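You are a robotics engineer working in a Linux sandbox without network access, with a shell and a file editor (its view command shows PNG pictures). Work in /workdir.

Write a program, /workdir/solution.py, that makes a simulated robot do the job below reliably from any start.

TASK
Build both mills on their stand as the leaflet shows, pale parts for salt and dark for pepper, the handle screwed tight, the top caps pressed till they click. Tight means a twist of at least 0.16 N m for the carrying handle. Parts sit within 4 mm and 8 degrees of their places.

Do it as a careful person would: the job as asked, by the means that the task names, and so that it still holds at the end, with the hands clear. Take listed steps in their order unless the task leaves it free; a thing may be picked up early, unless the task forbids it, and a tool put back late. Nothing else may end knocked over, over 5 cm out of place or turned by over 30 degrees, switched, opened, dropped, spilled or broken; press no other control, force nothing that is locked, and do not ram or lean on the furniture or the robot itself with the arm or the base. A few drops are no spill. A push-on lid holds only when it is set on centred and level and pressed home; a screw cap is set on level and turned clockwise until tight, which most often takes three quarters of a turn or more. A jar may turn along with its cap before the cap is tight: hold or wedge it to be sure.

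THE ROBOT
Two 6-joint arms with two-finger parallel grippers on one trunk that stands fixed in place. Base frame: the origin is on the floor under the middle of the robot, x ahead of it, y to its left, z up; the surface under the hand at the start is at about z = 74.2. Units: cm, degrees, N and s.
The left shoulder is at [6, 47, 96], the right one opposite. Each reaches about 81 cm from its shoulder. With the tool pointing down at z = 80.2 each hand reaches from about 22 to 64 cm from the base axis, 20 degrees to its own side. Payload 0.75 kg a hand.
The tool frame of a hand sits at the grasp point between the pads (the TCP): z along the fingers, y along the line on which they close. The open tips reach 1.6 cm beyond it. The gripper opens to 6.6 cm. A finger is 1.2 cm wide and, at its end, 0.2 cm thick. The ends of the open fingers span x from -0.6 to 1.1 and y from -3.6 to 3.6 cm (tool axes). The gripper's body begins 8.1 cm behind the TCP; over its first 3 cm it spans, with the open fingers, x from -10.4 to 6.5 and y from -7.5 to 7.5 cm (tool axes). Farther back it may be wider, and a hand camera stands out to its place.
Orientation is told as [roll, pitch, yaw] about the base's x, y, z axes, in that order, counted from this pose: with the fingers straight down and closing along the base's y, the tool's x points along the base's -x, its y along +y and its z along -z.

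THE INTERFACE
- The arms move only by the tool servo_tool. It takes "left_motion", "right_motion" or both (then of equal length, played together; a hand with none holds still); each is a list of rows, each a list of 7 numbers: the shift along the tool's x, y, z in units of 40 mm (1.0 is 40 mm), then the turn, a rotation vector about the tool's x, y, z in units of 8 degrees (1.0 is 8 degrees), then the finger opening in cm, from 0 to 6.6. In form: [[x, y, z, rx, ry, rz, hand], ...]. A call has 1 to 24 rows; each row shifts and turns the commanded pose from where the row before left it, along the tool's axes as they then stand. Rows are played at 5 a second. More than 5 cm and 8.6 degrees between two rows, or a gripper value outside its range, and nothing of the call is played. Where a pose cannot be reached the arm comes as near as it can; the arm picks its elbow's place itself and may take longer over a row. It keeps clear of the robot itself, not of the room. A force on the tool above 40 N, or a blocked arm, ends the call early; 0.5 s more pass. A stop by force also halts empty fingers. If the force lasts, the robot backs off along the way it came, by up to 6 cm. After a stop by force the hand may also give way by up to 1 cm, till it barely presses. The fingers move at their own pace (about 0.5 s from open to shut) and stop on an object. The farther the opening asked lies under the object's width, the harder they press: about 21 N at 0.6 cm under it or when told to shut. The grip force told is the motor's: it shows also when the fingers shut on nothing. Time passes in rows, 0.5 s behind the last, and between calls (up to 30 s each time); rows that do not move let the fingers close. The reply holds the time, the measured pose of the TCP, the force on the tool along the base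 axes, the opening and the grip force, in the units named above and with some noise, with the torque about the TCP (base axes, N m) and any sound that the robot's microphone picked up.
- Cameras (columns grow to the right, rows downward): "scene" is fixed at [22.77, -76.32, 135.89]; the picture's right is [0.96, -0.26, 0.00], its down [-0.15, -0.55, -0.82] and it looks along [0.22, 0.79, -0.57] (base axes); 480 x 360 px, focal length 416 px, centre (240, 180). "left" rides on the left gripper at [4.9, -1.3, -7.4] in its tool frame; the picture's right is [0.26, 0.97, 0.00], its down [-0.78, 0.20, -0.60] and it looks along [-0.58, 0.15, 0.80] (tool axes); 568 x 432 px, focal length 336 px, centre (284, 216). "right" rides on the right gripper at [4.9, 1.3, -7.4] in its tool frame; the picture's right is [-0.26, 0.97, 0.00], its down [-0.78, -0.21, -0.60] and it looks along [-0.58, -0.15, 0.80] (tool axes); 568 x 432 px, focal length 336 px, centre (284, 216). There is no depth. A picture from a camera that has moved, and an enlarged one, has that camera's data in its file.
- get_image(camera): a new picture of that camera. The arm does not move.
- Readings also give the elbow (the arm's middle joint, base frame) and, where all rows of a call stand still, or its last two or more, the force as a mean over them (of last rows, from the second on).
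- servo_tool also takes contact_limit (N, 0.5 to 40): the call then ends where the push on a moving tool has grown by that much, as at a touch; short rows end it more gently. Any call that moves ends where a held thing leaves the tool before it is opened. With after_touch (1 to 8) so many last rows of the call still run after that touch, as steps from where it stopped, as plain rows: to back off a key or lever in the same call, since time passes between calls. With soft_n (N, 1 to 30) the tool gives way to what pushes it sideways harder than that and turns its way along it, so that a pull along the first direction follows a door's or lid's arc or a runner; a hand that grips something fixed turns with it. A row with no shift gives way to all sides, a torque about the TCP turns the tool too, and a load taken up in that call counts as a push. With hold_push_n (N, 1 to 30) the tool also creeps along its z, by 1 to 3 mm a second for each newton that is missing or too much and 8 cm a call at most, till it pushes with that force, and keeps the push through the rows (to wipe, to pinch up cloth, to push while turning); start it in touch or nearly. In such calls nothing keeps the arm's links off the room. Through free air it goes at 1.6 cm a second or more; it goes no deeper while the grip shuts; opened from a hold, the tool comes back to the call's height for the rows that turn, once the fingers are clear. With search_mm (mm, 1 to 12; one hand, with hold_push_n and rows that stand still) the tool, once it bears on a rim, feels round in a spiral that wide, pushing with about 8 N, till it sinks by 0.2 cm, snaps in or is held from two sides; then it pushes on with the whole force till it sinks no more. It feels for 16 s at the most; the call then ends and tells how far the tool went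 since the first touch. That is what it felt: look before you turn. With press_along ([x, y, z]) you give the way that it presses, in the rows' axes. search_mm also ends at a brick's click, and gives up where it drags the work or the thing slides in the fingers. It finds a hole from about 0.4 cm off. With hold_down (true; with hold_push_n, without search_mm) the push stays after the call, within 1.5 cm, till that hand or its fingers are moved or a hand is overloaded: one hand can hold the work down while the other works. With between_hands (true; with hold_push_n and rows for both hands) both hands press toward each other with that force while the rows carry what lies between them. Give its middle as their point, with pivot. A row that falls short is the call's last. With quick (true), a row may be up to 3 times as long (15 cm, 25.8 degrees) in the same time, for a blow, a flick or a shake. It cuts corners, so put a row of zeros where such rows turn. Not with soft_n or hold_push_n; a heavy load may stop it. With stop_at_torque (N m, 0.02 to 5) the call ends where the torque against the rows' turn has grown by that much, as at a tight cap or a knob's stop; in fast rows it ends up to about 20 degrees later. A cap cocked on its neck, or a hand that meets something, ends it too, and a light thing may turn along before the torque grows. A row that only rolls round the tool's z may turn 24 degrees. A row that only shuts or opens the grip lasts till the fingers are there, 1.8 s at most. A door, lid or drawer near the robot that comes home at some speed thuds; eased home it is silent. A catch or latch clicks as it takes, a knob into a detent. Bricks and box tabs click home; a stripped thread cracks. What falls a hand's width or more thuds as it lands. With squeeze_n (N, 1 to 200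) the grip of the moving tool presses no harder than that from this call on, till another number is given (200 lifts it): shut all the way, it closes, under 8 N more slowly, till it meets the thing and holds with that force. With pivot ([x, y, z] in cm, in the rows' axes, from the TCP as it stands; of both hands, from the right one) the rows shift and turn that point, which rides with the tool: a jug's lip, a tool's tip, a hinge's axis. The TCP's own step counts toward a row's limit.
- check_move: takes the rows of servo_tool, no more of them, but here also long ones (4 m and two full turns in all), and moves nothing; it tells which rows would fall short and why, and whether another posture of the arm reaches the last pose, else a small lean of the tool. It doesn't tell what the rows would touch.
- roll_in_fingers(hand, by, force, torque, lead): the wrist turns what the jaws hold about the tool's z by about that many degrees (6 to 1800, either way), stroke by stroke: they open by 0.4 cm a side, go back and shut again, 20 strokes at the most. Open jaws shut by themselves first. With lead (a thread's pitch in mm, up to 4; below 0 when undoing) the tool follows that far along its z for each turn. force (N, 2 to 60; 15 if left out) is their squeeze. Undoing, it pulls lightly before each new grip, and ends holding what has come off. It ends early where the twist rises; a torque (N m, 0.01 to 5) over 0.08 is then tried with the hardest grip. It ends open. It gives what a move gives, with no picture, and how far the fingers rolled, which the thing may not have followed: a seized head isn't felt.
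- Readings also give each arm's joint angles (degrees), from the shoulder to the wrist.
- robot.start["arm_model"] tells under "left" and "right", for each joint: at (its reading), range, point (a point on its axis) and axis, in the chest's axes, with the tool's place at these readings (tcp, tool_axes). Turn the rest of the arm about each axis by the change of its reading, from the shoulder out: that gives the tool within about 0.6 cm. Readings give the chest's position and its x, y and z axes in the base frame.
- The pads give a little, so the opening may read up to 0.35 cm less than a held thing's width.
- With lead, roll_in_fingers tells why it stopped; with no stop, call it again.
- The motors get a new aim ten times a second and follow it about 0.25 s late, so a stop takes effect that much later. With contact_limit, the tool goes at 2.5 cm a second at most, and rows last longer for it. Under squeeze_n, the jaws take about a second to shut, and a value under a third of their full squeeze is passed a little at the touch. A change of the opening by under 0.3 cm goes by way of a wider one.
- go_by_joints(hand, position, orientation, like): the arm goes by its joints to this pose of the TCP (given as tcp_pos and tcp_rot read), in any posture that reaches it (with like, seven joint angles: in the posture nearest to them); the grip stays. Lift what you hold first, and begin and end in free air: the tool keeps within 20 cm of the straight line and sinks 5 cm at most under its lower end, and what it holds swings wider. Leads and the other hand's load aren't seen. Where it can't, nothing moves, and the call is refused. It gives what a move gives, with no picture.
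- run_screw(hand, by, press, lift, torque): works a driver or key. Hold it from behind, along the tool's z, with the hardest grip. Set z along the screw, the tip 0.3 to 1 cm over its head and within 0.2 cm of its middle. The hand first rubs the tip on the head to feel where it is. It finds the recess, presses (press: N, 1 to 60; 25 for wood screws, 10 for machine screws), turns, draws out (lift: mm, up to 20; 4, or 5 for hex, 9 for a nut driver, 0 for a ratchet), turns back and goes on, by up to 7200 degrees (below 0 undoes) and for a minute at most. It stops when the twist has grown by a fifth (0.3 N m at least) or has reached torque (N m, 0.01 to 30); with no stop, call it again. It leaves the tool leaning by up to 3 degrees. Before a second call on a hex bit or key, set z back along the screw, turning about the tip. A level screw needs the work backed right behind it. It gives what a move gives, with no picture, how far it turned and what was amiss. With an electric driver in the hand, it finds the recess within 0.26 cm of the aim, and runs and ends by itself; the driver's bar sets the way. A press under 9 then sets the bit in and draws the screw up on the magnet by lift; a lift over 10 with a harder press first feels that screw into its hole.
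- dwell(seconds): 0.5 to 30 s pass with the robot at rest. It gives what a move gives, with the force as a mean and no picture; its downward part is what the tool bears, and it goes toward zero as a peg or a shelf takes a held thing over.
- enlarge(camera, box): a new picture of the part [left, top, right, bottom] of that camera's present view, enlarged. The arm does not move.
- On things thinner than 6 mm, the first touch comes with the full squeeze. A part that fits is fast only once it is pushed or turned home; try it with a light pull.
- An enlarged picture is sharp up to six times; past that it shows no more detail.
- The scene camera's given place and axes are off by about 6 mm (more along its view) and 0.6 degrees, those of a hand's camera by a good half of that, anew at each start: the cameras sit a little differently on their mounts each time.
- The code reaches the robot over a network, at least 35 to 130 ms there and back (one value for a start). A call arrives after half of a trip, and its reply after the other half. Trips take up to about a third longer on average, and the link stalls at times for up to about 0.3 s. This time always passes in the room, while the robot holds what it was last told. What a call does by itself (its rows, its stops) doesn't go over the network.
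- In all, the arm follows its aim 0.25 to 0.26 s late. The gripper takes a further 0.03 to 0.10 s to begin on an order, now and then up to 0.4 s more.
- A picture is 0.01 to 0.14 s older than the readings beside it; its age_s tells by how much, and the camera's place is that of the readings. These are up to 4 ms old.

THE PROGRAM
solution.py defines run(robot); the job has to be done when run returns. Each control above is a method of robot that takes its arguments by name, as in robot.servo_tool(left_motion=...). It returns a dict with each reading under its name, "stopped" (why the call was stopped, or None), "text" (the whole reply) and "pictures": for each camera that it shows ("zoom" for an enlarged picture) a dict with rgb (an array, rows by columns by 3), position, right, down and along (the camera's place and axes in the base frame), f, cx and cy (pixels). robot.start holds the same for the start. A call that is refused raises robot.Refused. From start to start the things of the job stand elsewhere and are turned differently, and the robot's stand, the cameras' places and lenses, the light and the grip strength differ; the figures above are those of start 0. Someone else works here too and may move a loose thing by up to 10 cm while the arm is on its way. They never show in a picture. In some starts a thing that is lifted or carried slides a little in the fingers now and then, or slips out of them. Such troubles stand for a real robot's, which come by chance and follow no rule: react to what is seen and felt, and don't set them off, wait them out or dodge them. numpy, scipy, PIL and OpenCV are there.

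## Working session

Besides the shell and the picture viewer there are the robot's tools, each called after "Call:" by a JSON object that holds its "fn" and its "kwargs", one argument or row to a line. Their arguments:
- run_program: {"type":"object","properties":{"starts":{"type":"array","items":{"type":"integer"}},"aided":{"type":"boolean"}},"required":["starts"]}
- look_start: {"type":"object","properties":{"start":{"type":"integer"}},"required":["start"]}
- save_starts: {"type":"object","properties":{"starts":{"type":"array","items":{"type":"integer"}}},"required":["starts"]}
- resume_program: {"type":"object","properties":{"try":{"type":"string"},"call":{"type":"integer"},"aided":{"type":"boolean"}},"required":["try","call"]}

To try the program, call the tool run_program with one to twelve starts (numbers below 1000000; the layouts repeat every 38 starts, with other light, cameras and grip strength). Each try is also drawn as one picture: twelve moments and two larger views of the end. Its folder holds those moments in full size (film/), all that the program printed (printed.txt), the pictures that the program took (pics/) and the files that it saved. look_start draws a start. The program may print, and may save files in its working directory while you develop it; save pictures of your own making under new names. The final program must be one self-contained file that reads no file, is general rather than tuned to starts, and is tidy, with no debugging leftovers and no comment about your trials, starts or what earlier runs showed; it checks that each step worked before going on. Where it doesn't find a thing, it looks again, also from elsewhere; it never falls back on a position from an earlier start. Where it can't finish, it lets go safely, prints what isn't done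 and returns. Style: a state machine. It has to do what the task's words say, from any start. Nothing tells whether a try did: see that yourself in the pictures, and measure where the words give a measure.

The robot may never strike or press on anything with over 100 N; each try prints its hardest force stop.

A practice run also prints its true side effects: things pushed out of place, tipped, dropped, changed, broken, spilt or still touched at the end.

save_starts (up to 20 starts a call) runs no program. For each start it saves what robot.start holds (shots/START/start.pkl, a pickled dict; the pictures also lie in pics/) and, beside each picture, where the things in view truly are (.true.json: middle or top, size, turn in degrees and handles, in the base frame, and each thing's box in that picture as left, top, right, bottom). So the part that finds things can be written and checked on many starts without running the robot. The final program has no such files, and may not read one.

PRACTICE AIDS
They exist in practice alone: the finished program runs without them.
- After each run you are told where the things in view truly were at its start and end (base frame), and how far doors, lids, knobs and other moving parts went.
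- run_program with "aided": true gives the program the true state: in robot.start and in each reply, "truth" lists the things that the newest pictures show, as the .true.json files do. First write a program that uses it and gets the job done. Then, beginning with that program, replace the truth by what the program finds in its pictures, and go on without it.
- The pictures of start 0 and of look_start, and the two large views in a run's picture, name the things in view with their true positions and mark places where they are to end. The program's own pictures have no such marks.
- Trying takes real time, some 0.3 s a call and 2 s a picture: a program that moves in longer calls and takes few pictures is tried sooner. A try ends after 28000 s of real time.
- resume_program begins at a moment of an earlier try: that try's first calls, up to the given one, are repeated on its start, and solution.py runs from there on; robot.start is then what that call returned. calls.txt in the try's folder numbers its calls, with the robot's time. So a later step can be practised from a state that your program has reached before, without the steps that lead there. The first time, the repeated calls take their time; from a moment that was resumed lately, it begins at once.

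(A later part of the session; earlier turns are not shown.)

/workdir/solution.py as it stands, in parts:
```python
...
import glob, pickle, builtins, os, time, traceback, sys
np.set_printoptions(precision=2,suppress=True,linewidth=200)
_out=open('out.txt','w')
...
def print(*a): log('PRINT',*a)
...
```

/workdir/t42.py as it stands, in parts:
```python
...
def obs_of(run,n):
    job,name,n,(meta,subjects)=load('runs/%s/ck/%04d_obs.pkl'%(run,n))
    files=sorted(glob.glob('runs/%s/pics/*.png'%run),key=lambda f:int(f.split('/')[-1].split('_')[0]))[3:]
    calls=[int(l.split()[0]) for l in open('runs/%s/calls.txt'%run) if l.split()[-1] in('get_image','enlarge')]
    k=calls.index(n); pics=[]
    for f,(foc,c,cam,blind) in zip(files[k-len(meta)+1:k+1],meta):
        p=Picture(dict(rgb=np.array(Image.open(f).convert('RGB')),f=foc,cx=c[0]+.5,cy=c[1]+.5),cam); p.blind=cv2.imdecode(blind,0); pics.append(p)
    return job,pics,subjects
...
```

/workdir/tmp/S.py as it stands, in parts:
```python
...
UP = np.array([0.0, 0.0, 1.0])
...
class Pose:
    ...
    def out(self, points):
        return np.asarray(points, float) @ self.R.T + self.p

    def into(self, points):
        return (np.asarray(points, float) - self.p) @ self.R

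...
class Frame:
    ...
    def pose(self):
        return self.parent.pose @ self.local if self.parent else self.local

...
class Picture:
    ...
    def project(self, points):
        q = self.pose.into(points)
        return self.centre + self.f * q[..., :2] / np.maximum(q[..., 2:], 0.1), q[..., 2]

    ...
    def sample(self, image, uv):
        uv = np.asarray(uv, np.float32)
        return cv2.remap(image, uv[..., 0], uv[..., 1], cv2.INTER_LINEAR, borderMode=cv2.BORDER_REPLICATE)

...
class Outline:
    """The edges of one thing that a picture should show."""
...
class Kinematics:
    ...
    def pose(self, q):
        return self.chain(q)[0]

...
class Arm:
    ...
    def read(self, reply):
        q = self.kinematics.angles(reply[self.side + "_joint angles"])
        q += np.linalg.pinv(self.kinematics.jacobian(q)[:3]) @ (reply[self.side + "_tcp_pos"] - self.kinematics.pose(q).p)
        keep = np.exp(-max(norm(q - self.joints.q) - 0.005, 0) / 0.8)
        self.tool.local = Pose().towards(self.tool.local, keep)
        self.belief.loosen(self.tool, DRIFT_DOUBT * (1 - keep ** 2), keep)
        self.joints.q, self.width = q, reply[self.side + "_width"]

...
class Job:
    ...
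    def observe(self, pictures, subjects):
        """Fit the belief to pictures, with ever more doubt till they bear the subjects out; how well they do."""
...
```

```bash
cd /workdir; awk '/^[0-9]+ choose \(.spindle., .pepper/{f=1} f' runs/033_start46/out.txt | grep -v "play .* [lr] \([5-9]\|[0-9][0-9]\) err.* w 6\.[56]" | cut -c1-330 | head -75
```

```text
435 choose ('spindle', 'pepper') t=622 real=1075 cpu=73
   plan right spindle [ 60.44 -10.03  74.62] lean 50 heading 84  []
435 approach ('spindle', 'pepper') t=622 real=1075 cpu=73
      play 437 r 20 err [ 0.12 -0.13  0.37] [-0.13 -0.34 -0.06 -0.13  0.    0.23] F [4.5, 1.7, 4.3] M [-0.11, 0.16, 0.21] w 2.78 0.1
   see 438 x1 0.68 r spindle:0.68(59) moved [0.05 0.35 0.03] tilt 0.2 true [60.3, -9.9, 81.5] tilt 0 err [ 0.18  0.24 -0.05]
      play 439 r 6 err [-0.16 -0.16 -0.39] [-0.03 -0.3   1.23  0.14 -0.62 -0.56] F [-19.0, -8.5, 1.9] M [-0.11, 0.08, 0.22] w 2.78 0.0
   see 440 x1 0.78 r spindle:0.78(69) moved [0.1  0.36 0.01] tilt 0.3 true [60.3, -9.9, 81.5] tilt 0 err [ 0.28  0.61 -0.05]
440 withdraw ('spindle', 'pepper') t=634 real=1090 cpu=74
      play 441 r 4 err [ 0.    0.13 -0.61] [ 0.12  0.71 -0.19  0.16 -0.22 -0.09] F [21.2, 9.1, -4.2] M [-0.05, -0.21, -0.17] w 2.78 0.0
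441 choose ('spindle', 'pepper') t=636 real=1092 cpu=74
   plan right spindle [60.59 -9.32 74.65] lean 55 heading 85  []
441 approach ('spindle', 'pepper') t=636 real=1093 cpu=76
      play 442 r 1 err [-0.02 -0.05  0.16] [-0.04 -0.11 -0.16 -0.27  0.29  0.38] F [17.9, 6.2, -4.0] M [-0.11, -0.13, -0.16] w 2.78 0.0
   see 443 x1 0.84 r spindle:0.84(60) moved [0.03 0.37 0.  ] tilt 0.4 true [60.3, -9.9, 81.5] tilt 0 err [ 0.3   1.   -0.04]
      play 444 r 6 err [ 0.03 -0.02  0.5 ] [-0.09 -0.2  -0.54 -0.23  0.66  0.3 ] F [-20.5, -6.5, 2.1] M [0.08, 0.19, 0.2] w 2.78 0.1
   see 445 x1 0.94 r spindle:0.94(58) moved [0.02 0.11 0.08] tilt 0.4 true [60.3, -9.9, 81.5] tilt 0 err [0.32 1.1  0.04]
445 grasp ('spindle', 'pepper') t=640 real=1100 cpu=76
      play 447 r 4 err [ 0.02 -0.07  0.12] [-0.07 -0.36  0.6   0.38 -0.32 -0.31] F [-20.0, -10.1, 3.3] M [0.09, 0.17, 0.18] w 2.78 0.1
      play 448 r 2 err [ 0.05  0.02 -0.13] [-0.    0.36 -0.47 -0.12  0.17  0.02] F [-12.9, -7.1, 3.2] M [0.06, 0.23, 0.19] w 2.78 0.1
      play 449 r 2 err [-0.02  0.03 -0.15] [ 0.08  0.08  0.01 -0.23 -0.16  0.16] F [5.7, 2.3, -3.3] M [-0.01, -0.18, -0.21] w 2.78 0.0
      play 450 r 2 err [-0.01  0.07 -0.07] [ 0.09  0.02  0.07  0.   -0.22 -0.08] F [-4.6, -1.6, -4.0] M [0.03, -0.15, -0.17] w 2.78 0.1
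   settle 447 +3 [ 0.02 -0.07  0.14] -> [-0.    0.07 -0.07] [-0.04 -0.11 -0.09] True
PRINT Trouble in 'grasp': the fingers shut to 0.1 cm on the spindle
451 recover ('spindle', 'pepper') t=647 real=1107 cpu=76
      play 455 r 6 err [ 0.02  0.21 -0.68] [ 0.2   0.94 -0.56  0.01 -0.18  0.07] F [21.9, 7.8, -5.4] M [-0.14, -0.15, -0.18] w 2.81 0.1
455 survey ('spindle', 'pepper') t=653 real=1114 cpu=76
   BEARS 496 spindle [ 60.55 -10.16  74.75] tilt 0 [0.85 0.81 0.78 0.77 0.6  0.57 0.58] True
   FOUND 496 stand(50.3,-9.6,0.0) 0.75/0.0 rack(60.4,-10.1,0.1) 0.72/0.0 handle(51.1,-9.6,2.5) 0.74/4.4 foot(50.9,-2.3,1.7) 0.56/4.8 foot(51.4,-16.9,1.7) 0.57/4.9 spindle(50.8,-2.4,2.1) 0.69/5.2 head(51.0,6.3,0.1) 0.77/4.9 head(53.4,-28.7,0.1) 0.79/4.4 cap(40.3,-17.0,0.0) 0.76/4.9 cap(30.5,-22.8,-0.0) 0.77/4.8 collar(42.2,-30.5,
511 choose ('spindle', 'pepper') t=763 real=1278 cpu=118
   plan right spindle [ 60.56 -10.13  74.72] lean 50 heading 84  []
511 approach ('spindle', 'pepper') t=763 real=1279 cpu=119
      play 512 r 18 err [-0.15  0.03 -0.28] [ 0.15  0.27 -0.29 -0.7   0.41  0.61] F [-18.6, -5.6, 0.8] M [-0.1, 0.14, 0.2] w 2.8 0.0
   see 513 x1 0.63 r spindle:0.63(65) moved [-0.01  0.24  0.01] tilt 0.2 true [60.5, -10.0, 81.5] tilt 0 err [0.05 0.13 0.02]
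      play 514 r 5 err [ 0.07 -0.04  0.16] [-0.08  0.03 -0.34 -0.05  0.25  0.09] F [-19.6, -9.3, 0.9] M [-0.04, 0.07, 0.07] w 2.8 0.0
   see 515 x1 0.80 r spindle:0.80(63) moved [0.09 0.43 0.01] tilt 0.3 true [60.5, -10.0, 81.5] tilt 0 err [0.14 0.57 0.03]
515 withdraw ('spindle', 'pepper') t=778 real=1297 cpu=120
      play 516 r 4 err [ 0.1   0.17 -0.67] [ 0.13  1.01 -0.68  0.02 -0.11  0.14] F [21.6, 8.8, -3.8] M [-0.11, -0.22, -0.14] w 2.8 0.1
516 choose ('spindle', 'pepper') t=780 real=1299 cpu=120
   plan right spindle [60.64 -9.47 74.73] lean 55 heading 84  []
516 approach ('spindle', 'pepper') t=780 real=1300 cpu=121
      play 517 r 1 err [-0.18 -0.06 -0.01] [ 0.   -0.4   0.74  0.07 -0.13 -0.38] F [21.0, 5.6, -3.1] M [-0.07, 0.1, 0.22] w 2.8 0.0
   see 518 x1 0.78 r spindle:0.78(61) moved [ 0.04  0.26 -0.05] tilt 0.4 true [60.5, -10.0, 81.5] tilt 0 err [ 0.18  0.85 -0.02]
      play 519 r 6 err [ 0.15 -0.07  0.58] [-0.17 -0.46  0.04  0.42  0.04 -0.1 ] F [-18.9, -7.7, 1.8] M [0.09, 0.16, 0.17] w 2.8 0.1
   see 520 x1 0.93 r spindle:0.93(57) moved [0.04 0.22 0.05] tilt 0.4 true [60.5, -10.0, 81.5] tilt 0 err [0.22 1.07 0.03]
520 grasp ('spindle', 'pepper') t=784 real=1308 cpu=122
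      play 522 r 4 err [-0.   -0.    0.07] [ 0.02 -0.25  0.38  0.11 -0.27 -0.05] F [-20.7, -8.8, 3.3] M [0.08, 0.04, 0.0] w 2.8 0.0
   settle 522 +0 [ 0.   -0.01  0.1 ] -> [ 0.   -0.01  0.1 ] [ 0.01 -0.07 -0.2 ] True
PRINT Trouble in 'grasp': the fingers shut to 0.1 cm on the spindle
523 recover ('spindle', 'pepper') t=789 real=1314 cpu=122
      play 527 r 6 err [ 0.04  0.07 -0.59] [ 0.05  0.85 -0.6  -0.11  0.09  0.17] F [21.1, 8.9, -4.5] M [-0.13, -0.16, -0.15] w 2.76 0.1
527 survey ('spindle', 'pepper') t=794 real=1321 cpu=122
   BEARS 568 spindle [ 67.73 -30.26  75.45] tilt 94 [0.55 0.59 0.54 0.53] True
   FOUND 568 stand(50.3,-9.7,0.0) 0.74/0.0 rack(60.4,-10.1,0.1) 0.71/0.0 handle(51.1,-9.6,2.5) 0.73/4.4 foot(50.8,-2.3,1.7) 0.56/4.8 foot(51.4,-16.9,1.7) 0.57/4.9 spindle(50.8,-2.4,2.1) 0.70/5.2 head(53.4,-28.7,0.1) 0.80/4.4 head(51.0,6.3,0.1) 0.79/4.8 cap(40.3,-17.1,0.0) 0.77/4.9 ring(34.5,9.8,-0.0) 0.66/5.1 collar(42.5,11.0,0.
576 choose ('spindle', 'pepper') t=890 real=1496 cpu=205
PRINT Trouble in 'choose': no hand can take the spindle
576 recover ('spindle', 'pepper') t=890 real=1499 cpu=207
577 survey ('spindle', 'pepper') t=901 real=1504 cpu=207
   BEARS 614 spindle [68.22 -5.2  75.45] tilt 94 [0.39 0.35 0.48 0.31 0.53] False
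   BEARS 625 spindle [67.64 -9.47 75.45] tilt 94 [0.57 0.65 0.59 0.48 0.41 0.6  0.6 ] True
   FOUND 614 stand(50.3,-9.7,0.0) 0.75/0.0 rack(60.4,-10.1,0.1) 0.71/0.0 handle(51.1,-9.6,2.5) 0.74/4.4 foot(50.9,-2.3,1.7) 0.58/4.8 foot(51.4,-16.9,1.7) 0.57/4.9 spindle(50.8,-2.4,2.0) 0.70/5.2 head(51.0,6.3,0.1) 0.76/4.9 head(53.4,-28.7,0.1) 0.81/4.4 cap(40.3,-17.0,0.0) 0.77/4.9 collar(42.2,-30.5,-0.0) 0.74/4.9 cap(30.5,-22.8,
640 choose ('spindle', 'pepper') t=1022 real=1697 cpu=268
PRINT Trouble in 'choose': no hand can take the spindle
640 recover ('spindle', 'pepper') t=1022 real=1699 cpu=269
641 survey ('spindle', 'pepper') t=1031 real=1704 cpu=269
   BEARS 680 spindle [67.34 -5.69 75.45] tilt 94 [0.49 0.61 0.63 0.68 0.57 0.61 0.55] True
   FOUND 680 stand(50.3,-9.7,0.0) 0.75/0.0 rack(60.4,-10.1,0.1) 0.72/0.0 handle(51.1,-9.6,2.5) 0.74/4.4 foot(50.8,-2.3,1.7) 0.56/4.8 foot(51.4,-16.9,1.7) 0.56/4.9 spindle(50.8,-2.4,2.0) 0.71/5.2 head(53.3,-28.7,0.1) 0.82/4.4 head(51.0,6.3,0.1) 0.79/4.9 cap(40.3,-17.1,0.0) 0.77/4.8 collar(42.4,11.0,-0.0) 0.73/4.9 ring(34.5,9.8,-0
695 choose ('spindle', 'pepper') t=1134 real=1914 cpu=378
PRINT Trouble in 'choose': no hand can take the spindle
695 recover ('spindle', 'pepper') t=1134 real=1916 cpu=380
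696 survey ('spindle', 'pepper') t=1144 real=1921 cpu=380
696 report ('spindle', 'pepper') t=1144 real=1921 cpu=380
PRINT Not done: pepper spindle, salt spring, pepper spring, salt ring, pepper ring, salt barrel, pepper barrel, salt collar, pepper collar, salt head, pepper head, salt cap, pepper cap
END 696 13 06:13:03
```

```bash
cd /workdir; cat src/f_plan.py; sed -n 1,183p src/b_shapes.py | sed -n 120,183p
```

```text
# --------------------------------------------------------------------------------------
# Planning grips and ways
# --------------------------------------------------------------------------------------

FINGERTIP, FINGERNAIL, PAD = np.array([[1.0, 0.0, 1.6], [-0.15, 0.0, 1.6], [0.3, 0.0, -0.6]])
TALLEST = 17.3
DECK_FRONT, DECK_TOP = 19.0, 84.0


class Surroundings:
    """Strange things may stand round the kit: only the room over a slope that rises from its rim counts as free."""

    OUTWARD = np.array([turn_z(degrees)[:2, 0] for degrees in range(-90, 91, 15)])
    RIMS = (4.5, 8.0, 12.0)

    def __init__(self, places=()):
        self.places, self.rim = np.reshape(places, (-1, 2)), self.RIMS[0]

    def distance(self, points):
        height = points[:, 2] - TABLE
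        if not len(self.places):
            return height - TALLEST
        beyond = (points[:, :2] @ self.OUTWARD.T - (self.places @ self.OUTWARD.T).max(0)).max(1) - self.rim
        return np.max([0.6 * height - 0.8 * beyond, height - 13, self.places[:, 0].min() - 3 - points[:, 0]], axis=0)


def gaps(spheres, things):
    """How far each sphere stays from the things, the table and the robot's own deck."""
    flat = spheres.reshape(-1, 4)
    distance = np.minimum(flat[:, 2] - TABLE, norm(np.maximum(flat[:, ::2] - [DECK_FRONT, DECK_TOP], 0), axis=1))
    near = distance - flat[:, 3] < TALLEST + 7
    distance[near] = np.min([distance[near]] + [thing.distance(flat[near, :3]) for thing in things], axis=0)
    return (distance - flat[:, 3]).reshape(spheres.shape[:-1])


def bearing(vector):
    return np.degrees(np.arctan2(vector[1], vector[0]))


def lifted(pose, height):
    return pose.moved(UP * height)


def backed(pose, distance):
    return pose.moved(-distance * pose.axis)


def hold(lean, contact, height, depth):
    """The tool in a part's frame: its point `contact` is `height` above the part's base and `depth` beyond its axis."""
    R = leaning(0, lean)
    return Pose(np.array([depth, 0, height]) - R @ contact, R)


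def awkwardness(postures, arm):
    """What speaks against working finely in these postures."""
    read = np.degrees(np.array(postures) - arm.joints.local.angles)
    return (np.maximum(20 - read[:, 4].min(), 0) / 8) ** 2 + (np.maximum(45 - read[:, 2].min(), 0) / 12) ** 2 \
        + (np.maximum(read[:, 1].max() - 60, 0) / 7) ** 2 + (np.abs(read[:, 3]).max() / 130) ** 2


def rate(arm, poses, things, touched, width):
    """The cost of taking the tool through poses, where the fingers may come close to `touched`; inf if it cannot."""
    postures = []
    for pose in poses:
        postures.append(arm.posture_for(pose))
        if postures[-1] is None:
            return np.inf
    spheres = np.array([arm.spheres(q, width) for q in postures])
    body = gaps(spheres[:, FINGERS:], things).min()
    if body < 0.35:
        return np.inf
    fingers = gaps(spheres[:, :FINGERS], [thing for thing in things if thing not in touched]).min()
    if fingers < 0.1:
        return np.inf
    return awkwardness(postures, arm) + 1.5 * max(2.2 - body, 0) ** 2 + 2 * max(0.8 - fingers, 0) ** 2


def best_turn(arm, base, poses_at, things, touched, width):
    """The cheapest way to stand round a thing's axis: its cost, and the thing's frame turned that way."""
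    ahead = bearing(base.R.T @ (0.3 * unit(base.p - arm.kinematics.shoulder) - UP))
    best = (np.inf, base)
    for change in sorted(range(-100, 101, 10), key=abs):
        frame, cost = base @ Pose(R=turn_z(ahead + change)), (change / 70) ** 2
        if cost < best[0]:
            best = min(best, (cost + rate(arm, poses_at(frame), things, touched, width), frame), key=lambda pair: pair[0])
    return best


def sweep(arm, point, grip, things, width):
    """The widest range of headings through which the tool can turn a thing that stands at a point."""
    headings = bearing(point - arm.kinematics.shoulder) + np.arange(-55, 56, 5)
    free = np.array([h for h in headings if rate(arm, [Pose(point + UP * z, turn_z(h)) @ grip for z in (0, 4)], things, [], width) < 2.5])
    widest = max(np.split(free, np.flatnonzero(np.diff(free) > 6) + 1), key=len)
    return (widest[0], widest[-1]) if len(widest) else (0.0, 0.0)


def postures_for(arm, poses):
    postures = [arm.posture_for(pose, 1.0) for pose in poses]
    if any(q is None for q in postures):
        raise Trouble(f"a move is out of the {arm.side} arm's reach")
    return postures


def line(arm, goal, pace=0.8):
    """Postures along the straight way to a pose."""
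    start = arm.tool.pose
    count = int(max(norm(goal.p - start.p), np.degrees(norm(goal.minus(start)[3:])) / 3) / pace) + 1
    return postures_for(arm, [start.towards(goal, (k + 1) / count) for k in range(count)])


def raised(arm, q, height):
    """The posture with the tool lifted to a height, drawn in and leaned as far as that takes; None if there is none."""
    pose = arm.kinematics.pose(q)
    inward = unit((arm.kinematics.shoulder - pose.p) * [1, 1, 0])
    for pull, dip in sorted(product(range(0, 16, 2), (0, 10, 20, 30)), key=lambda pair: pair[0] + 0.3 * pair[1]):
        step = np.r_[UP * (height - pose.p[2]) + pull * inward, np.radians(dip) * np.cross(inward, UP)]
        higher = arm.posture_for(pose.moved(step), 5.0) if step[2] > 0.5 else None
        if higher is not None:
            return higher
    return None


def route(arm, goal, things, other, pace=2.6):
    """Postures to the goal on the lowest way up, across and down that keeps clear; None if there is none."""
    up, down, best = [arm.posture], [goal], (-0.9, None)
    width = max(arm.width, arm.opening)
    for height in np.arange(min(arm.kinematics.pose(q).p[2] for q in up + down), TABLE + 48, 3.0):
        for ladder in (up, down):
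            ladder += [q for q in [raised(arm, ladder[0], height)] if q is not None]
        legs = [leg for leg in (up, [up[-1], down[-1]], down[::-1]) if len(leg) > 1]
        fine = up[:1] + [q for leg in legs for q in eased(arm, leg, 1.5)]
        spheres = np.array([np.vstack([arm.spheres(q, width), arm.load(q)]) for q in fine])
        clear = np.minimum(gaps(spheres, things).min(1), [arm_gap(s, other) - 2 for s in spheres])
        gone = np.r_[0, np.cumsum(norm(np.diff(spheres[:, 0, :3], axis=0), axis=1))]
        wanted = np.minimum(np.minimum(clear[0] + 0.15 * gone, clear[-1] + 0.15 * (gone[-1] - gone)) - 0.3, 2.0)
        spare = (clear - wanted).min()
        if spare > best[0] and clear.min() > min(clear[0], clear[-1], 0.9) - 0.3:
            best = (spare, [q for leg in legs for q in eased(arm, leg, pace) + leg[-1:]][:-1])
        if spare >= 0:
            break
    return best[1]


def viewing(arm, focus, heading, slope, distance):
    """The tool's pose that has the hand's camera look down at a point, clear of the fingers."""
    R = leaning(heading - 9 * arm.sign * np.cos(np.radians(slope)), 64 - slope)
    sight = turn_z(heading) @ [np.cos(np.radians(slope)), 0, -np.sin(np.radians(slope))]
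    return Pose(focus - distance * sight - R @ arm.camera.local.p, R)
    def __init__(self, pieces, bulk, clarity=1.0):
        self.pieces, self.bulk, self.clarity = pieces, np.array([(*b, 0, 0)[:5] for b in bulk], float), clarity
        self.radius, self.height = (self.bulk[:, 0] + norm(self.bulk[:, 3:], axis=1)).max(), self.bulk[:, 2].max()

    def distance(self, points):
        radius, bottom, top = self.bulk[:, :3].T
        out = norm(np.maximum(np.abs(points[:, None, :2]) - self.bulk[:, 3:], 0), axis=2) - radius
        over = np.maximum(bottom - points[:, 2:], points[:, 2:] - top)
        return (np.hypot(np.maximum(out, 0), np.maximum(over, 0)) + np.minimum(np.maximum(out, over), 0)).min(1)

    def width_at(self, height):
        return 2 * max(radius for radius, bottom, top in self.bulk[:, :3] if bottom <= height <= top)

    def spheres(self):
        return np.array([(0, 0, z, radius) for radius, bottom, top in self.bulk[:, :3]
                         for z in np.linspace(bottom, top, int((top - bottom) / max(radius, 1)) + 3)[1:-1]])

    def edges(self, eye, step):
        found = [piece.edges(eye, step) for piece in self.pieces]
        return np.vstack([f[0] for f in found]), np.vstack([f[1] for f in found])

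    def hides(self, points, eye):
        return np.any([piece.hides(points, eye) for piece in self.pieces], axis=0)


def turned(profile, bulk, opaque=True):
    return Shape([Lathe(profile, opaque=opaque)], bulk, 1.0 if opaque else 0.75)


def pocketed(length, width, top, floor, pockets):
    return [Block((-length / 2, -width / 2, 0), (length / 2, width / 2, top), pockets)] + [
        Lathe([(r + 1, top, 0), (r, top, 1), (r, floor, 1), (0, floor, 0)], (x, y, 0), False) for x, y, r in pockets]


STAND_TOP, SEAT_FLOOR, SEAT_X, SEAT_Y = 2.4, 1.65, 7.5, 0.85
RACK_TOP, RACK_FLOOR, RACK_PITCH = 1.8, 0.6, 6.0

SHAPES = {
    "foot": turned([(0, 0, 0), (2.5, 0, 0), (2.6, 0.15, 0), (2.6, 1.8, 1), (2.42, 1.8, 1), (2.3, 1.68, 1), (2.3, 0.4, 0),
                    (1.6, 0.4, 0), (1.6, 1.3, 1), (1.48, 1.3, 0), (1.4, 1.2, 1), (1.4, 0.4, 0), (0, 0.4, 0)], [(2.6, 0, 1.8)]),
    "spindle": turned([(0, 0, 0), (1.3, 0, 0), (1.3, 1.0, 0), (0.78, 2.4, 1), (0.3, 2.4, 0), (0.3, 13.45, 0),
                       (0.18, 13.6, 0), (0, 13.6, 0)], [(1.3, 0, 2.4), (0.3, 2.4, 13.6)]),
    "spring": turned([(0.55, 0, 0), (0.68, 0, 0), (0.68, 1.96, 1), (0.55, 1.96, 1), (0.55, 0, 0)], [(0.7, 0, 2.0)]),
    "ring": turned([(1.75, 0, 0), (2.2, 0, 0), (2.2, 2.65, 1), (2.05, 2.8, 0), (1.75, 2.8, 1), (1.75, 0, 0)],
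                   [(2.2, 0, 2.8)]),
    "barrel": turned([(2.35, 0, 1), (2.6, 0, 1), (2.6, 7.0, 1), (2.35, 7.0, 1), (2.35, 0, 0)], [(2.6, 0, 7.0)], False),
    "collar": turned([(0.4, 0, 0), (2.2, 0, 0), (2.2, 0.6, 0), (2.6, 0.6, 0), (2.6, 1.58, 1), (0.4, 1.6, 1), (0.4, 0, 0)],
                     [(2.6, 0, 1.6)]),
    "head": turned([(0.4, 0, 0), (2.3, 0, 0), (2.6, 0.5, 0), (2.7, 1.2, 0), (2.7, 1.9, 0), (2.4, 2.7, 0), (1.8, 3.2, 0),
                    (0.4, 3.2, 1), (0.4, 0, 0)], [(2.7, 0, 3.2)]),
    "cap": turned([(0, 0, 0), (0.85, 0, 0), (0.85, 1.3, 1), (0.5, 1.7, 1), (0, 1.7, 0)], [(0.85, 0, 1.7)]),
    "handle": turned([(0, 0, 0), (1.4, 0, 0), (1.4, 1.5, 1), (1.1, 1.8, 1), (0.45, 1.8, 0), (0.45, 13.5, 0), (1.1, 13.5, 0),
                      (1.5, 13.9, 0), (1.5, 16.1, 1), (1.1, 16.5, 0), (0, 16.5, 0)],
                     [(1.4, 0, 1.8), (0.45, 1.8, 13.5), (1.5, 13.5, 16.5)]),
    "stand": Shape(pocketed(22.4, 9.5, STAND_TOP, SEAT_FLOOR, [(x, SEAT_Y, 2.73) for x in (-SEAT_X, SEAT_X)])
                   + [Block((x - 3.05, -4.25, STAND_TOP), (x + 3.05, -2.45, STAND_TOP + 0.03)) for x in (-SEAT_X, SEAT_X)]
                   + [Lathe([(0.4, STAND_TOP, 0), (0.4, 3.8, 0), (0.28, 4.0, 1), (0, 4.0, 0)], at=(0, SEAT_Y, 0))],
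                   [(0.3, 0, STAND_TOP, 10.9, 4.45), (1.25, STAND_TOP, 4.0)]),
    "rack": Shape(pocketed(17.0, 4.4, RACK_TOP, RACK_FLOOR, [(k * RACK_PITCH, 0, 1.45) for k in (-1, 0, 1)]),
                  [(0.3, 0, RACK_TOP, 8.2, 1.9)]),
    "open fingers": Shape([Wires([np.array(line) * [1, side, 1] for side in (-1, 1) for line in (
        [(0.84, 3.54, 1.6), (1.49, 4.81, -1.5)], [(-0.14, 3.3, 1.6), (-1.56, 3.68, -2.5)],
        [(0.95, 3.3, 1.6), (-0.1, 3.3, 1.6)])])], [(5.0, 0, 1.0)]),
}
```

```bash
cd /workdir; cat src/g_find.py src/i_survey.py; cat t42.py dbg.py
```

```text
# --------------------------------------------------------------------------------------
# Finding things on the table
# --------------------------------------------------------------------------------------

Find = namedtuple("Find", "score thing")
WORK_AREA = np.array([[20.0, -44.0], [74.0, 44.0]])
STAND_AREA = np.array([[36.0, -18.0], [60.0, 18.0]])
RACKED = ("spindle", "handle")


def evidence(pictures, thing, shifts, blur, others=(), spacing=7.0):
    """For each level shift of a thing, the edge evidence along its outlines."""
    total, views = np.zeros(len(shifts)), np.zeros(len(shifts))
    for picture in pictures:
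        if not picture.shows(thing.middle + shifts[::7]).any():
            continue
        outline = Outline(picture, thing, others, spacing, whole=True)
        if len(outline) < 4:
            continue
        every = len(outline) // 90 + 1
        q = picture.pose.into(outline.points[::every]).astype(np.float32)[:, None] + (shifts @ picture.pose.R).astype(np.float32)
        u, v = (np.round(q[..., k] / np.maximum(q[..., 2], 1) * picture.f + picture.centre[k]).astype(np.int32) for k in (0, 1))
        seen = (u >= 0) & (u < picture.size[0]) & (v >= 0) & (v < picture.size[1])
        u, v = u * seen, v * seen
        seen &= picture.blind[v, u] == 0
        weight = len(outline) / (len(outline) + 12)
        total += weight * (picture.ridge_maps(blur)[direction_bins(outline.across[::every])[:, None], v, u] * seen).mean(0, np.float32)
        views += weight * seen.mean(0)
    return total / 100 / (views + 1)


def lattice(reach, pitch):
    steps = np.arange(-reach + pitch / 2, reach, pitch)
    return np.array([(x, y, 0) for x in steps for y in steps])


def pinpoint(pictures, kind, pose, others):
    """The best place for a thing close to a given pose."""
    shifts = lattice(0.35, 0.07)
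    scores = evidence(pictures, Thing(kind, pose), shifts, 1.0, others, 4.0)
    return Find(scores.max(), Thing(kind, pose.moved(shifts[scores.argmax()])))


def is_alike(pose, other):
    return norm(pose.minus(other) * [1, 1, 1, 8, 8, 8]) < 1.0


def is_within(thing, area):
    return (area[0] < thing.middle[:2]).all() and (thing.middle[:2] < area[1]).all()


def search(pictures, kind, resting, area, others=(), count=6):
    """The likeliest places in an area for a thing that rests in one of the given ways, best first."""
    tiles = np.ceil((area[1] - area[0]) / 12).astype(int)
    centres = [np.r_[area.mean(0) + 12 * (np.array(ij) - (tiles - 1) / 2), 0] for ij in np.ndindex(*tiles)]
    coarse, peaks = lattice(6, 0.3), []
    for pose, centre in product(resting, centres):
        scores = evidence(pictures, Thing(kind, pose.moved(centre)), coarse, 2.0)
        for _ in range(3):
            best = scores.argmax()
            peaks.append((scores[best], pose.moved(centre + coarse[best])))
            scores[norm(coarse - coarse[best], axis=1) < 1.5] = -1
    finds = []
    for _, pose in sorted(peaks, key=lambda peak: -peak[0]):
        if len(finds) < count and not any(is_alike(pose, find.thing.pose) for find in finds):
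            finds.append(pinpoint(pictures, kind, pose, others))
    return sorted(finds, key=lambda find: -find.score)


def around(point, reach):
    return point[:2] + np.array([[-reach], [reach]])


def standing(heights=(0.0,), headings=(0,)):
    return [Pose(UP * (TABLE + height), turn_z(heading)) for height in heights for heading in headings]


def lying(kind):
    """The ways in which a part may lie on its side."""
    shape = SHAPES[kind]
    near, far = shape.width_at(0) / 2, shape.width_at(shape.height) / 2
    droop = np.arctan2(near - far, shape.height)
    return [Pose(UP * (TABLE + near), turn_z(heading) @ turn_y(np.pi / 2 + droop))
            for heading in np.arange(0, 360, np.clip(60 / shape.height, 4, 15))]


def has_room(thing, things):
    """Whether a thing could be there without running into the others."""
    spheres = thing.spheres()
    solid = [other for other in things if not (other.kind == "rack" and thing.kind in RACKED)]
    return all((other.distance(spheres[:, :3]) > np.maximum(spheres[:, 3] - 0.7, spheres[:, 3] / 2)).all() for other in solid)


def shade(pictures, thing):
    """How pale a thing's near side looks."""
    radius, bottom, top = thing.shape.bulk[-1, :3]
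    axis = thing.pose.out(np.linspace(bottom, top, 9)[3:-1, None] * UP)
    samples = []
    for picture in pictures:
        points = axis + 0.9 * radius * unit((picture.pose.p - axis) * [1, 1, 0])
        points = points[picture.shows(points)]
        if len(points):
            samples += list(picture.sample(picture.tone, picture.project(points)[0][None])[0].mean(1))
    return np.median(samples) if samples else 0.0


# --------------------------------------------------------------------------------------
# Looking over the whole table
# --------------------------------------------------------------------------------------

PRESENT, CLEAR = 0.42, 0.52
SURE = 0.165
SLIDES = list(product((0.6, 1.5), (0, -7, 7, -14, 14)))
TILES = [(x, y) for x in (36, 58) for y in (-20, 18)]
# Where a hand looks, from which way and how steeply: x, y, heading, slope (mirrored for the right hand).
VIEWS = ((40, 8, -45, 50), (35, 24, -75, 60), (50, 24, -90, 60), (45, 8, -90, 60), (33, 10, -15, 80),
         (40, 16, 30, 60), (50, 24, 60, 60), (58, 10, -25, 45))


def doubt(thing):
    """How far a thing may have strayed unnoticed from where it is believed to be."""
    if thing.kind not in HANDLING:
        return deviations(0.05, 0.01, 0.05, 0.2)
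    if isinstance(thing.parent, Thing):
        return deviations(0.05, 0.03, 0.3, 0.01)
    if thing.parent:
        lever = np.eye(6)
        lever[:3, 3:] = np.cross(np.eye(3), thing.local.p - HANDLING[thing.kind].contact).T
        return lever @ np.diag(np.r_[0.12, 0.05, 0.12, np.radians([0.6, 1.5, 0.6])] ** 2) @ lever.T
    if thing.tilt > 45:
        return deviations(0.15, 0.05, 1.0, 3.0)
    return deviations(0.15, 0.03, 2.0 if thing.kind == "head" else 0.2, 0.01)


def slid(thing, drop, degrees):
    """A held thing's place in the tool's frame, had it slid down and swung between the fingers."""
    contact = HANDLING[thing.kind].contact
    return Pose(contact - drop * thing.parent.pose.R[2], turn_y(np.radians(degrees))) @ Pose(-contact) @ thing.local


class Survey:
    """Pictures from all round, in which the kit is found anew."""

    def __init__(self, rig, kit, pictures):
        self.rig, self.belief, self.kit, self.pictures = rig, rig.belief, kit, pictures

    def taken_by(self, camera):
        return [picture for picture in self.pictures if picture.camera is camera]

    def recall(self):
        """Fit each picture with the arms as they then stood; then aim each again with all that was learnt."""
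        now = self.rig.reply
        for learning, picture in product((True, False), self.pictures):
            self.rig.note(picture.readings)
            saved = self.belief.saved()
            self.belief.fit([picture], self.kit.things)
            if not learning:
                self.belief.restore(saved)
        self.rig.note(now)

    def find_fingers(self):
        """Fit each hand's camera to its own dark fingers, the one thing that all its pictures share."""
        for arm in self.rig.arms:
            palest = np.max([picture.rgb for picture in self.taken_by(arm.camera)], axis=0)
            outline = Picture(dict(self.rig.lenses[arm.side], rgb=np.clip(palest, 60, 110)), arm.camera)
            self.belief.fit([outline], [Thing("open fingers", Pose(), arm.tool)], coarse=(20.0, 12.0, 6.0))

    def find_stand(self):
        """Keep the stand where it was if it is clearly there; else take the best of that and some new finds."""
        stand, overhead = self.kit.stand, self.taken_by(self.rig.scene)
        saved, fixed = self.belief.saved(), [stand, *self.kit.built.values()]
        best, resting = (PRESENT, None), standing(headings=range(-120, -59, 3))
        finds = (find for pictures in (overhead, self.pictures) for find in search(pictures, "stand", resting, STAND_AREA)[:3])
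        for find in chain([None], finds):
            if find:
                stand.local = find.thing.pose
                self.belief.loosen(stand, deviations(1.5, 0.03, 0.1, 2.0), keep=0)
            else:
                self.belief.loosen(stand, 25 * doubt(stand))
            self.belief.fit(overhead, fixed)
            best = max(best, (support(overhead, fixed, fixed), self.belief.saved()), key=lambda pair: pair[0])
            self.belief.restore(saved)
            if best[0] > CLEAR + 0.05:
                break
        if not best[1]:
            raise Trouble("the stand is not to be seen")
        self.belief.restore(best[1])

    def find_rack(self):
        spindles = [thing.pose.p for thing in self.kit.loose if thing.kind == "spindle"]
        if spindles and not self.kit.racks:
            rack = search(self.pictures, "rack", standing(headings=range(0, 180, 4)), around(spindles[0], 11), self.kit.things)[0].thing
            self.belief.loosen(rack, 25 * doubt(rack))
            self.kit.racks.append(rack)
        for thing in self.kit.loose:
            if thing.kind in RACKED and thing.tilt < 4 and thing.pose.p[2] < TABLE + 1:
                base = np.r_[thing.pose.p[:2], TABLE + RACK_FLOOR]
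                thing.local = Pose(base - UP * RACK_FLOOR * all(rack.distance(base[None]) > 0 for rack in self.kit.racks))

    def strays(self, lost, reach):
        """Where a part that was lost may have got to: on its side, on the stand, or part way to its seat."""
        step, things, area = self.kit.todo[0], self.kit.things, around(lost.middle, reach)
        finds = search(self.pictures, lost.kind, lying(lost.kind) + standing([STAND_TOP]), area, things)
        finds = [find for find in finds if find.thing.tilt > 45 or self.kit.stand.distance(find.thing.pose.p[None] - UP) < 0]
        goal = self.kit.seat_goal(step)
        if lost.kind == step.kind and norm((lost.pose.p - goal.point)[:2]) < 4:
            finds += [pinpoint(self.pictures, lost.kind, Pose(goal.point + UP * z), things) for z in np.arange(0, goal.rise, 0.15)]
        return finds

    def find_parts(self, lost, reach, refuted, bears_out):
        """Replace the loose parts by the best finds that have room beside each other; doubtful ones must be borne out."""
        kit, earlier = self.kit, self.kit.loose
        kit.loose, wanted = [], Counter(step.kind for step in kit.todo)
        for thing in earlier:
            self.belief.forget(thing)
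        self.recall()
        finds = self.strays(lost, reach) if lost and lost.kind in wanted else []
        finds += [pinpoint(self.pictures, thing.kind, thing.pose, kit.things) for thing in earlier]
        for kind in wanted:
            finds += search(self.pictures, kind, standing((0.0, RACK_FLOOR) if kind in RACKED else (0.0,)), WORK_AREA, kit.things)

        def trust(find):
            return find.score / 2 ** sum(thing.kind == find.thing.kind and norm(thing.middle - find.thing.middle) < 1.5 for thing in refuted)

        rejected = []
        for find in sorted(finds, key=trust, reverse=True):
            thing = find.thing
            others = [other for other in rejected if other.kind == thing.kind]
            if not wanted[thing.kind] or len(others) > 8 or any(is_alike(thing.pose, other.pose) for other in others):
                continue
            if is_within(thing, WORK_AREA) and has_room(thing, kit.loose if kit.is_threaded(thing, kit.todo[0]) else kit.things):
                if (trust(find) > SURE and thing.tilt < 45) or bears_out(thing):
                    wanted[thing.kind] -= 1
                    kit.loose.append(thing)
                else:
                    rejected.append(thing)
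        self.find_rack()
        for thing in kit.loose:
            self.belief.loosen(thing, 2 * doubt(thing) + deviations(0, 0.2, 5.0, 0) * kit.is_threaded(thing, kit.todo[0]))
        self.recall()
        for thing in kit.loose:
            thing.shade = shade(self.pictures, thing)
from dbg import *
import time,re
def obs_of(run,n):
    job,name,n,(meta,subjects)=load('runs/%s/ck/%04d_obs.pkl'%(run,n))
    files=sorted(glob.glob('runs/%s/pics/*.png'%run),key=lambda f:int(f.split('/')[-1].split('_')[0]))[3:]
    calls=[int(l.split()[0]) for l in open('runs/%s/calls.txt'%run) if l.split()[-1] in('get_image','enlarge')]
    k=calls.index(n); pics=[]
    for f,(foc,c,cam,blind) in zip(files[k-len(meta)+1:k+1],meta):
        p=Picture(dict(rgb=np.array(Image.open(f).convert('RGB')),f=foc,cx=c[0]+.5,cy=c[1]+.5),cam); p.blind=cv2.imdecode(blind,0); pics.append(p)
    return job,pics,subjects
if __name__=='__main__':
  ims=[]
  for n in (72,76,81,87,92):
    job,pics,subjects=obs_of('026_start6',n); t=time.time(); b=job.part.pose
    r=job.observe(pics,subjects)
    print(n,'%.2f'%r,'tilt %.1f'%job.part.tilt,job.part.middle,job.part.pose.p-b.p,'%.1fs'%(time.time()-t),[round(Outline(p,job.part,job.kit.things).support(),2) for p in pics])
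    if n in(72,87): ims+=[draw(p,job.kit.things,flip=p.camera.parent is not None) for p in pics]
  tile(ims,'m1.png',3)
import sys,pickle,builtins,os,glob
from dev import *
import S
builtins.NS=vars(S)
def load(path):
    def persistent(i):
        if i=='robot': return None
        shape,rest=i[5:].split(') '); f,cx,cy=map(float,rest.split()); return dict(rgb=np.zeros(eval(shape+')'),np.uint8),f=f,cx=cx,cy=cy,along=0)
    u=pickle.Unpickler(open(glob.glob(path)[0],'rb')); u.persistent_load=persistent
    return u.load()
```

```bash
cd /workdir; cat build.py; ls S.py; cat > t57.py <<'E'
from t42 import *
import S
def offs(o,img):
    t=np.arange(-6,7,0.25)
    line=o.uv[:,None]+t[None,:,None]*o.across[:,None]
    v=sum(o.picture.sample(img,line+k*o.along[:,None]) for k in (-1.5,0,1.5))/3
    s=np.sqrt(((v[:,8:]-v[:,:-8])**2).mean(2)); s=s-0
    k=s.argmax(1); return t[4:-4][k], s.max(1), v
for run in ['033_start46','033_start27','033_start22','033_start24','033_start31']:
  L=open('runs/%s/out.txt'%run).read().split('\n')
  for l in L:
    m=re.match(r'   see (\d+) x1 \S+ (\w+) spindle:',l)
    if not m: continue
    job,pics,subj=obs_of(run,int(m[1])); job.observe(pics,subj); th=job.part
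    for p in pics:
        o=Outline(p,th,job.kit.things)
        loc=th.pose.into(o.points); k=(loc[:,2]>3)&(loc[:,2]<13)
        if k.sum()<16: continue
        ax=p.project(th.pose.out(loc*[0,0,1]))[0]; out=np.sign(((o.uv-ax)*o.across).sum(1)); half=np.median(np.abs(((o.uv-ax)*o.across).sum(1))[k])
        rgb=p.rgb.astype(np.float32); res=[]
        for img in (p.tone,cv2.GaussianBlur(rgb,(0,0),0.8),cv2.GaussianBlur((rgb/255)**2.2,(0,0),0.8)):
            d,s,v=offs(o,img); res.append((np.median(d[k&(out>0)]) - np.median(d[k&(out<0)]))/2 if 0 else np.mean([np.median((d*out)[k&(side)]) for side in (loc@np.cross(UP,th.pose.into(p.pose.p))>0,loc@np.cross(UP,th.pose.into(p.pose.p))<0) if (k&side).any()]))
        print(run,m[1],'held' if job.arm.held else 'free','own' if p.camera is job.arm.camera else 'oth','shade %.1f'%th.shade,'depth %.1f half %.1fpx'%(o.depth[k].mean(),half),'radius',0.3*(1+np.array(res)/half).round(3), l[l.find('err'):] if p is pics[0] else '')
E
python3 build.py >/dev/null; cp solution.py S.py; sed -i 's/precision=2/precision=3/' t57.py; python3 -c "
import numpy as np; np.set_printoptions(precision=3)
exec(open('t57.py').read().replace('for run in','np.set_printoptions(precision=3)\nfor run in'))"
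```

```text
import glob,sys
def source(extra=(),upto='z'):
    return ''.join(open(f).read() for f in sorted(glob.glob('/workdir/src/*.py')) if f.split('/')[-1][0]<=upto)+''.join('\n\n'+open(f).read() for f in extra)
if __name__=='__main__':
    open('/workdir/solution.py','w').write(source(sys.argv[1:]))
033_start46 408 free own shade 5.2 depth 15.3 half 6.6px radius [0.306 0.306 0.303] err [ 0.16 -0.15 -0.05]
033_start46 410 free own shade 5.2 depth 11.8 half 8.6px radius [0.302 0.304 0.302] err [ 0.19 -0.17 -0.02]
033_start46 422 held own shade 5.2 depth 9.7 half 10.4px radius [0.304 0.304 0.304] err [ 0.08 -0.06  0.09]
033_start46 435 free own shade 5.2 depth 12.6 half 8.0px radius [0.3 0.3 0.3] err [ 0.08 -0.03  0.09]
033_start46 435 free oth shade 5.2 depth 21.2 half 8.2px radius [0.277 0.272 0.263] 
033_start46 435 free oth shade 5.2 depth 93.7 half 6.8px radius [0.295 0.295 0.295] 
033_start46 438 free own shade 4.0 depth 15.4 half 6.6px radius [0.254 0.272 0.294] err [ 0.18  0.24 -0.05]
033_start46 440 free own shade 4.0 depth 12.3 half 8.2px radius [0.277 0.291 0.309] err [ 0.28  0.61 -0.05]
033_start46 443 free own shade 4.0 depth 15.3 half 6.6px radius [0.266 0.289 0.311] err [ 0.3   1.   -0.04]
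033_start46 445 free own shade 4.0 depth 11.8 half 8.6px radius [0.291 0.304 0.326] err [0.32 1.1  0.04]
033_start46 513 free own shade 4.0 depth 15.2 half 6.7px radius [0.255 0.266 0.289] err [0.05 0.13 0.02]
033_start46 515 free own shade 4.0 depth 12.2 half 8.3px radius [0.273 0.291 0.309] err [0.14 0.57 0.03]
033_start46 518 free own shade 4.0 depth 15.3 half 6.6px radius [0.263 0.283 0.306] err [ 0.18  0.85 -0.02]
033_start46 520 free own shade 4.0 depth 11.9 half 8.5px radius [0.287 0.3   0.318] err [0.22 1.07 0.03]
033_start27 390 free own shade 5.2 depth 14.5 half 7.0px radius [0.319 0.322 0.305] err [ 0.02  0.67 -0.07]
033_start27 392 free own shade 5.2 depth 11.6 half 8.7px radius [0.298 0.3   0.3  ] err [ 0.1   0.62 -0.06]
033_start27 401 held own shade 5.2 depth 9.9 half 10.2px radius [0.305 0.304 0.304] err [ 0.05  0.43 -0.18]
033_start27 410 free own shade 5.2 depth 12.5 half 8.1px radius [0.309 0.309 0.304] err [ 0.04  0.45 -0.1 ]
033_start27 410 free oth shade 5.2 depth 21.2 half 8.2px radius [0.252 0.249 0.245] 
033_start27 410 free oth shade 5.2 depth 95.5 half 6.8px radius [0.283 0.283 0.283] 
033_start27 414 free own shade 3.9 depth 14.0 half 7.2px radius [0.279 0.289 0.292] err [ 0.24  0.68 -0.07]
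033_start27 416 free own shade 3.9 depth 10.7 half 9.4px radius [0.292 0.292 0.296] err [ 0.26  0.75 -0.02]
033_start22 689 free own shade 5.2 depth 15.1 half 6.7px radius [0.3 0.3 0.3] err [ 0.06  0.39 -0.06]
033_start22 691 free own shade 5.2 depth 12.0 half 8.4px radius [0.3 0.3 0.3] err [ 0.08  0.4  -0.06]
033_start22 702 held own shade 5.2 depth 10.0 half 10.1px radius [0.307 0.304 0.3  ] err [-0.21  0.43 -0.14]
033_start22 702 held oth shade 5.2 depth 96.8 half 8.5px radius [0.304 0.304 0.291] 
033_start22 710 held own shade 5.2 depth 9.9 half 10.2px radius [0.355 0.352 0.304] err [-0.15  0.38  0.01]
033_start22 710 held oth shade 5.2 depth 21.2 half 12.1px radius [0.28  0.277 0.297] 
033_start22 710 held oth shade 5.2 depth 96.6 half 8.5px radius [0.309 0.309 0.304] 
033_start22 717 held own shade 5.2 depth 9.8 half 10.3px radius [0.311 0.311 0.329] err [-0.12  0.36 -0.08]
033_start22 717 held oth shade 5.2 depth 21.3 half 12.0px radius [0.3   0.3   0.298] 
033_start22 726 held own shade 5.2 depth 9.8 half 10.3px radius [0.358 0.355 0.351] err [-0.16  0.38  0.14]
033_start22 726 held oth shade 5.2 depth 26.7 half 10.6px radius [0.304 0.304 0.3  ] 
033_start22 731 held own shade 5.2 depth 9.8 half 10.3px radius [0.362 0.358 0.355] err [-0.11  0.37  0.2 ]
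033_start22 731 held oth shade 5.2 depth 26.9 half 10.5px radius [0.314 0.311 0.307] 
033_start22 740 free own shade 5.2 depth 12.5 half 8.1px radius [0.304 0.3   0.3  ] err [-0.16  0.41 -0.08]
033_start22 740 free oth shade 5.2 depth 26.5 half 8.2px radius [0.323 0.318 0.316] 
033_start22 743 free own shade 3.9 depth 15.3 half 6.6px radius [0.272 0.283 0.291] err [-0.1   0.21 -0.09]
033_start22 745 free own shade 3.9 depth 12.0 half 8.4px radius [0.291 0.3   0.309] err [ 0.01 -0.   -0.08]
033_start22 755 held own shade 3.9 depth 9.8 half 10.2px radius [0.285 0.289 0.298] err [ 0.11  0.35 -0.2 ]
033_start22 755 held oth shade 3.9 depth 28.2 half 14.8px radius [0.277 0.282 0.287] 
033_start22 761 held own shade 3.9 depth 9.8 half 10.2px radius [0.285 0.287 0.298] err [ 0.13  0.35 -0.23]
033_start22 761 held oth shade 3.9 depth 27.9 half 15.0px radius [0.283 0.283 0.287] 
033_start24 391 free own shade 5.1 depth 14.0 half 7.2px radius [0.3   0.295 0.295] err [ 0.02  0.29 -0.09]
033_start24 393 free own shade 5.1 depth 11.1 half 9.1px radius [0.298 0.298 0.296] err [ 0.07  0.25 -0.07]
033_start24 403 held own shade 5.1 depth 9.0 half 11.2px radius [0.297 0.293 0.293] err [ 0.    0.21 -0.16]
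033_start24 403 held oth shade 5.1 depth 91.4 half 9.3px radius [0.308 0.308 0.308] 
033_start24 413 free own shade 5.1 depth 11.6 half 8.7px radius [0.296 0.296 0.291] err [ 0.01  0.22 -0.09]
033_start24 413 free oth shade 5.1 depth 21.0 half 8.2px radius [0.231 0.229 0.229] 
033_start24 413 free oth shade 5.1 depth 92.4 half 6.7px radius [0.308 0.311 0.311] 
033_start24 417 free own shade 3.9 depth 14.5 half 7.0px radius [0.273 0.273 0.284] err [ 0.15  0.45 -0.06]
033_start24 419 free own shade 3.9 depth 11.4 half 8.8px radius [0.283 0.289 0.296] err [ 0.27  0.65 -0.02]
033_start24 431 held own shade 3.9 depth 9.1 half 11.1px radius [0.28  0.285 0.292] err [ 0.11  0.28 -0.08]
033_start24 440 free own shade 3.9 depth 12.5 half 8.1px radius [0.272 0.277 0.286] err [ 0.01  0.21 -0.  ]
033_start24 440 free oth shade 3.9 depth 19.6 half 8.2px radius [0.282 0.282 0.282] 
033_start31 389 free own shade 5.3 depth 14.2 half 7.1px radius [0.305 0.305 0.305] err [-0.02  0.25 -0.09]
033_start31 391 free own shade 5.3 depth 10.7 half 9.4px radius [0.314 0.318 0.306] err [-0.01  0.24 -0.06]
033_start31 404 held own shade 5.3 depth 8.6 half 11.7px radius [0.297 0.3   0.301] err [-0.09  0.26  0.12]
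033_start31 404 held oth shade 5.3 depth 98.1 half 8.7px radius [0.287 0.291 0.291] 
033_start31 414 free own shade 5.3 depth 11.8 half 8.6px radius [0.291 0.295 0.3  ] err [-0.04  0.22 -0.01]
033_start31 414 free oth shade 5.3 depth 21.2 half 8.2px radius [0.284 0.282 0.277] 
033_start31 414 free oth shade 5.3 depth 97.8 half 6.8px radius [0.294 0.294 0.289] 
033_start31 417 free own shade 4.0 depth 14.6 half 6.9px radius [0.273 0.284 0.295] err [ 0.11  0.45 -0.09]
033_start31 419 free own shade 4.0 depth 11.4 half 8.8px radius [0.287 0.296 0.308] err [ 0.24  0.66 -0.09]
033_start31 429 held own shade 4.0 depth 8.8 half 11.4px radius [0.277 0.283 0.29 ] err [-0.06  0.22 -0.09]
033_start31 429 held oth shade 4.0 depth 86.4 half 10.0px radius [0.268 0.278 0.283] 
033_start31 438 held own shade 4.0 depth 8.8 half 11.5px radius [0.281 0.281 0.293] err [-0.11  0.23 -0.12]
033_start31 438 held oth shade 4.0 depth 87.5 half 9.8px radius [0.269 0.277 0.285] 
033_start31 447 free own shade 4.0 depth 11.2 half 9.0px radius [0.271 0.275 0.287] err [-0.14  0.18 -0.11]
033_start31 447 free oth shade 4.0 depth 21.2 half 8.2px radius [0.254 0.272 0.291] 
033_start31 447 free oth shade 4.0 depth 88.1 half 6.7px radius [0.255 0.269 0.278] ls: cannot access 'S.py': No such file or directory
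```

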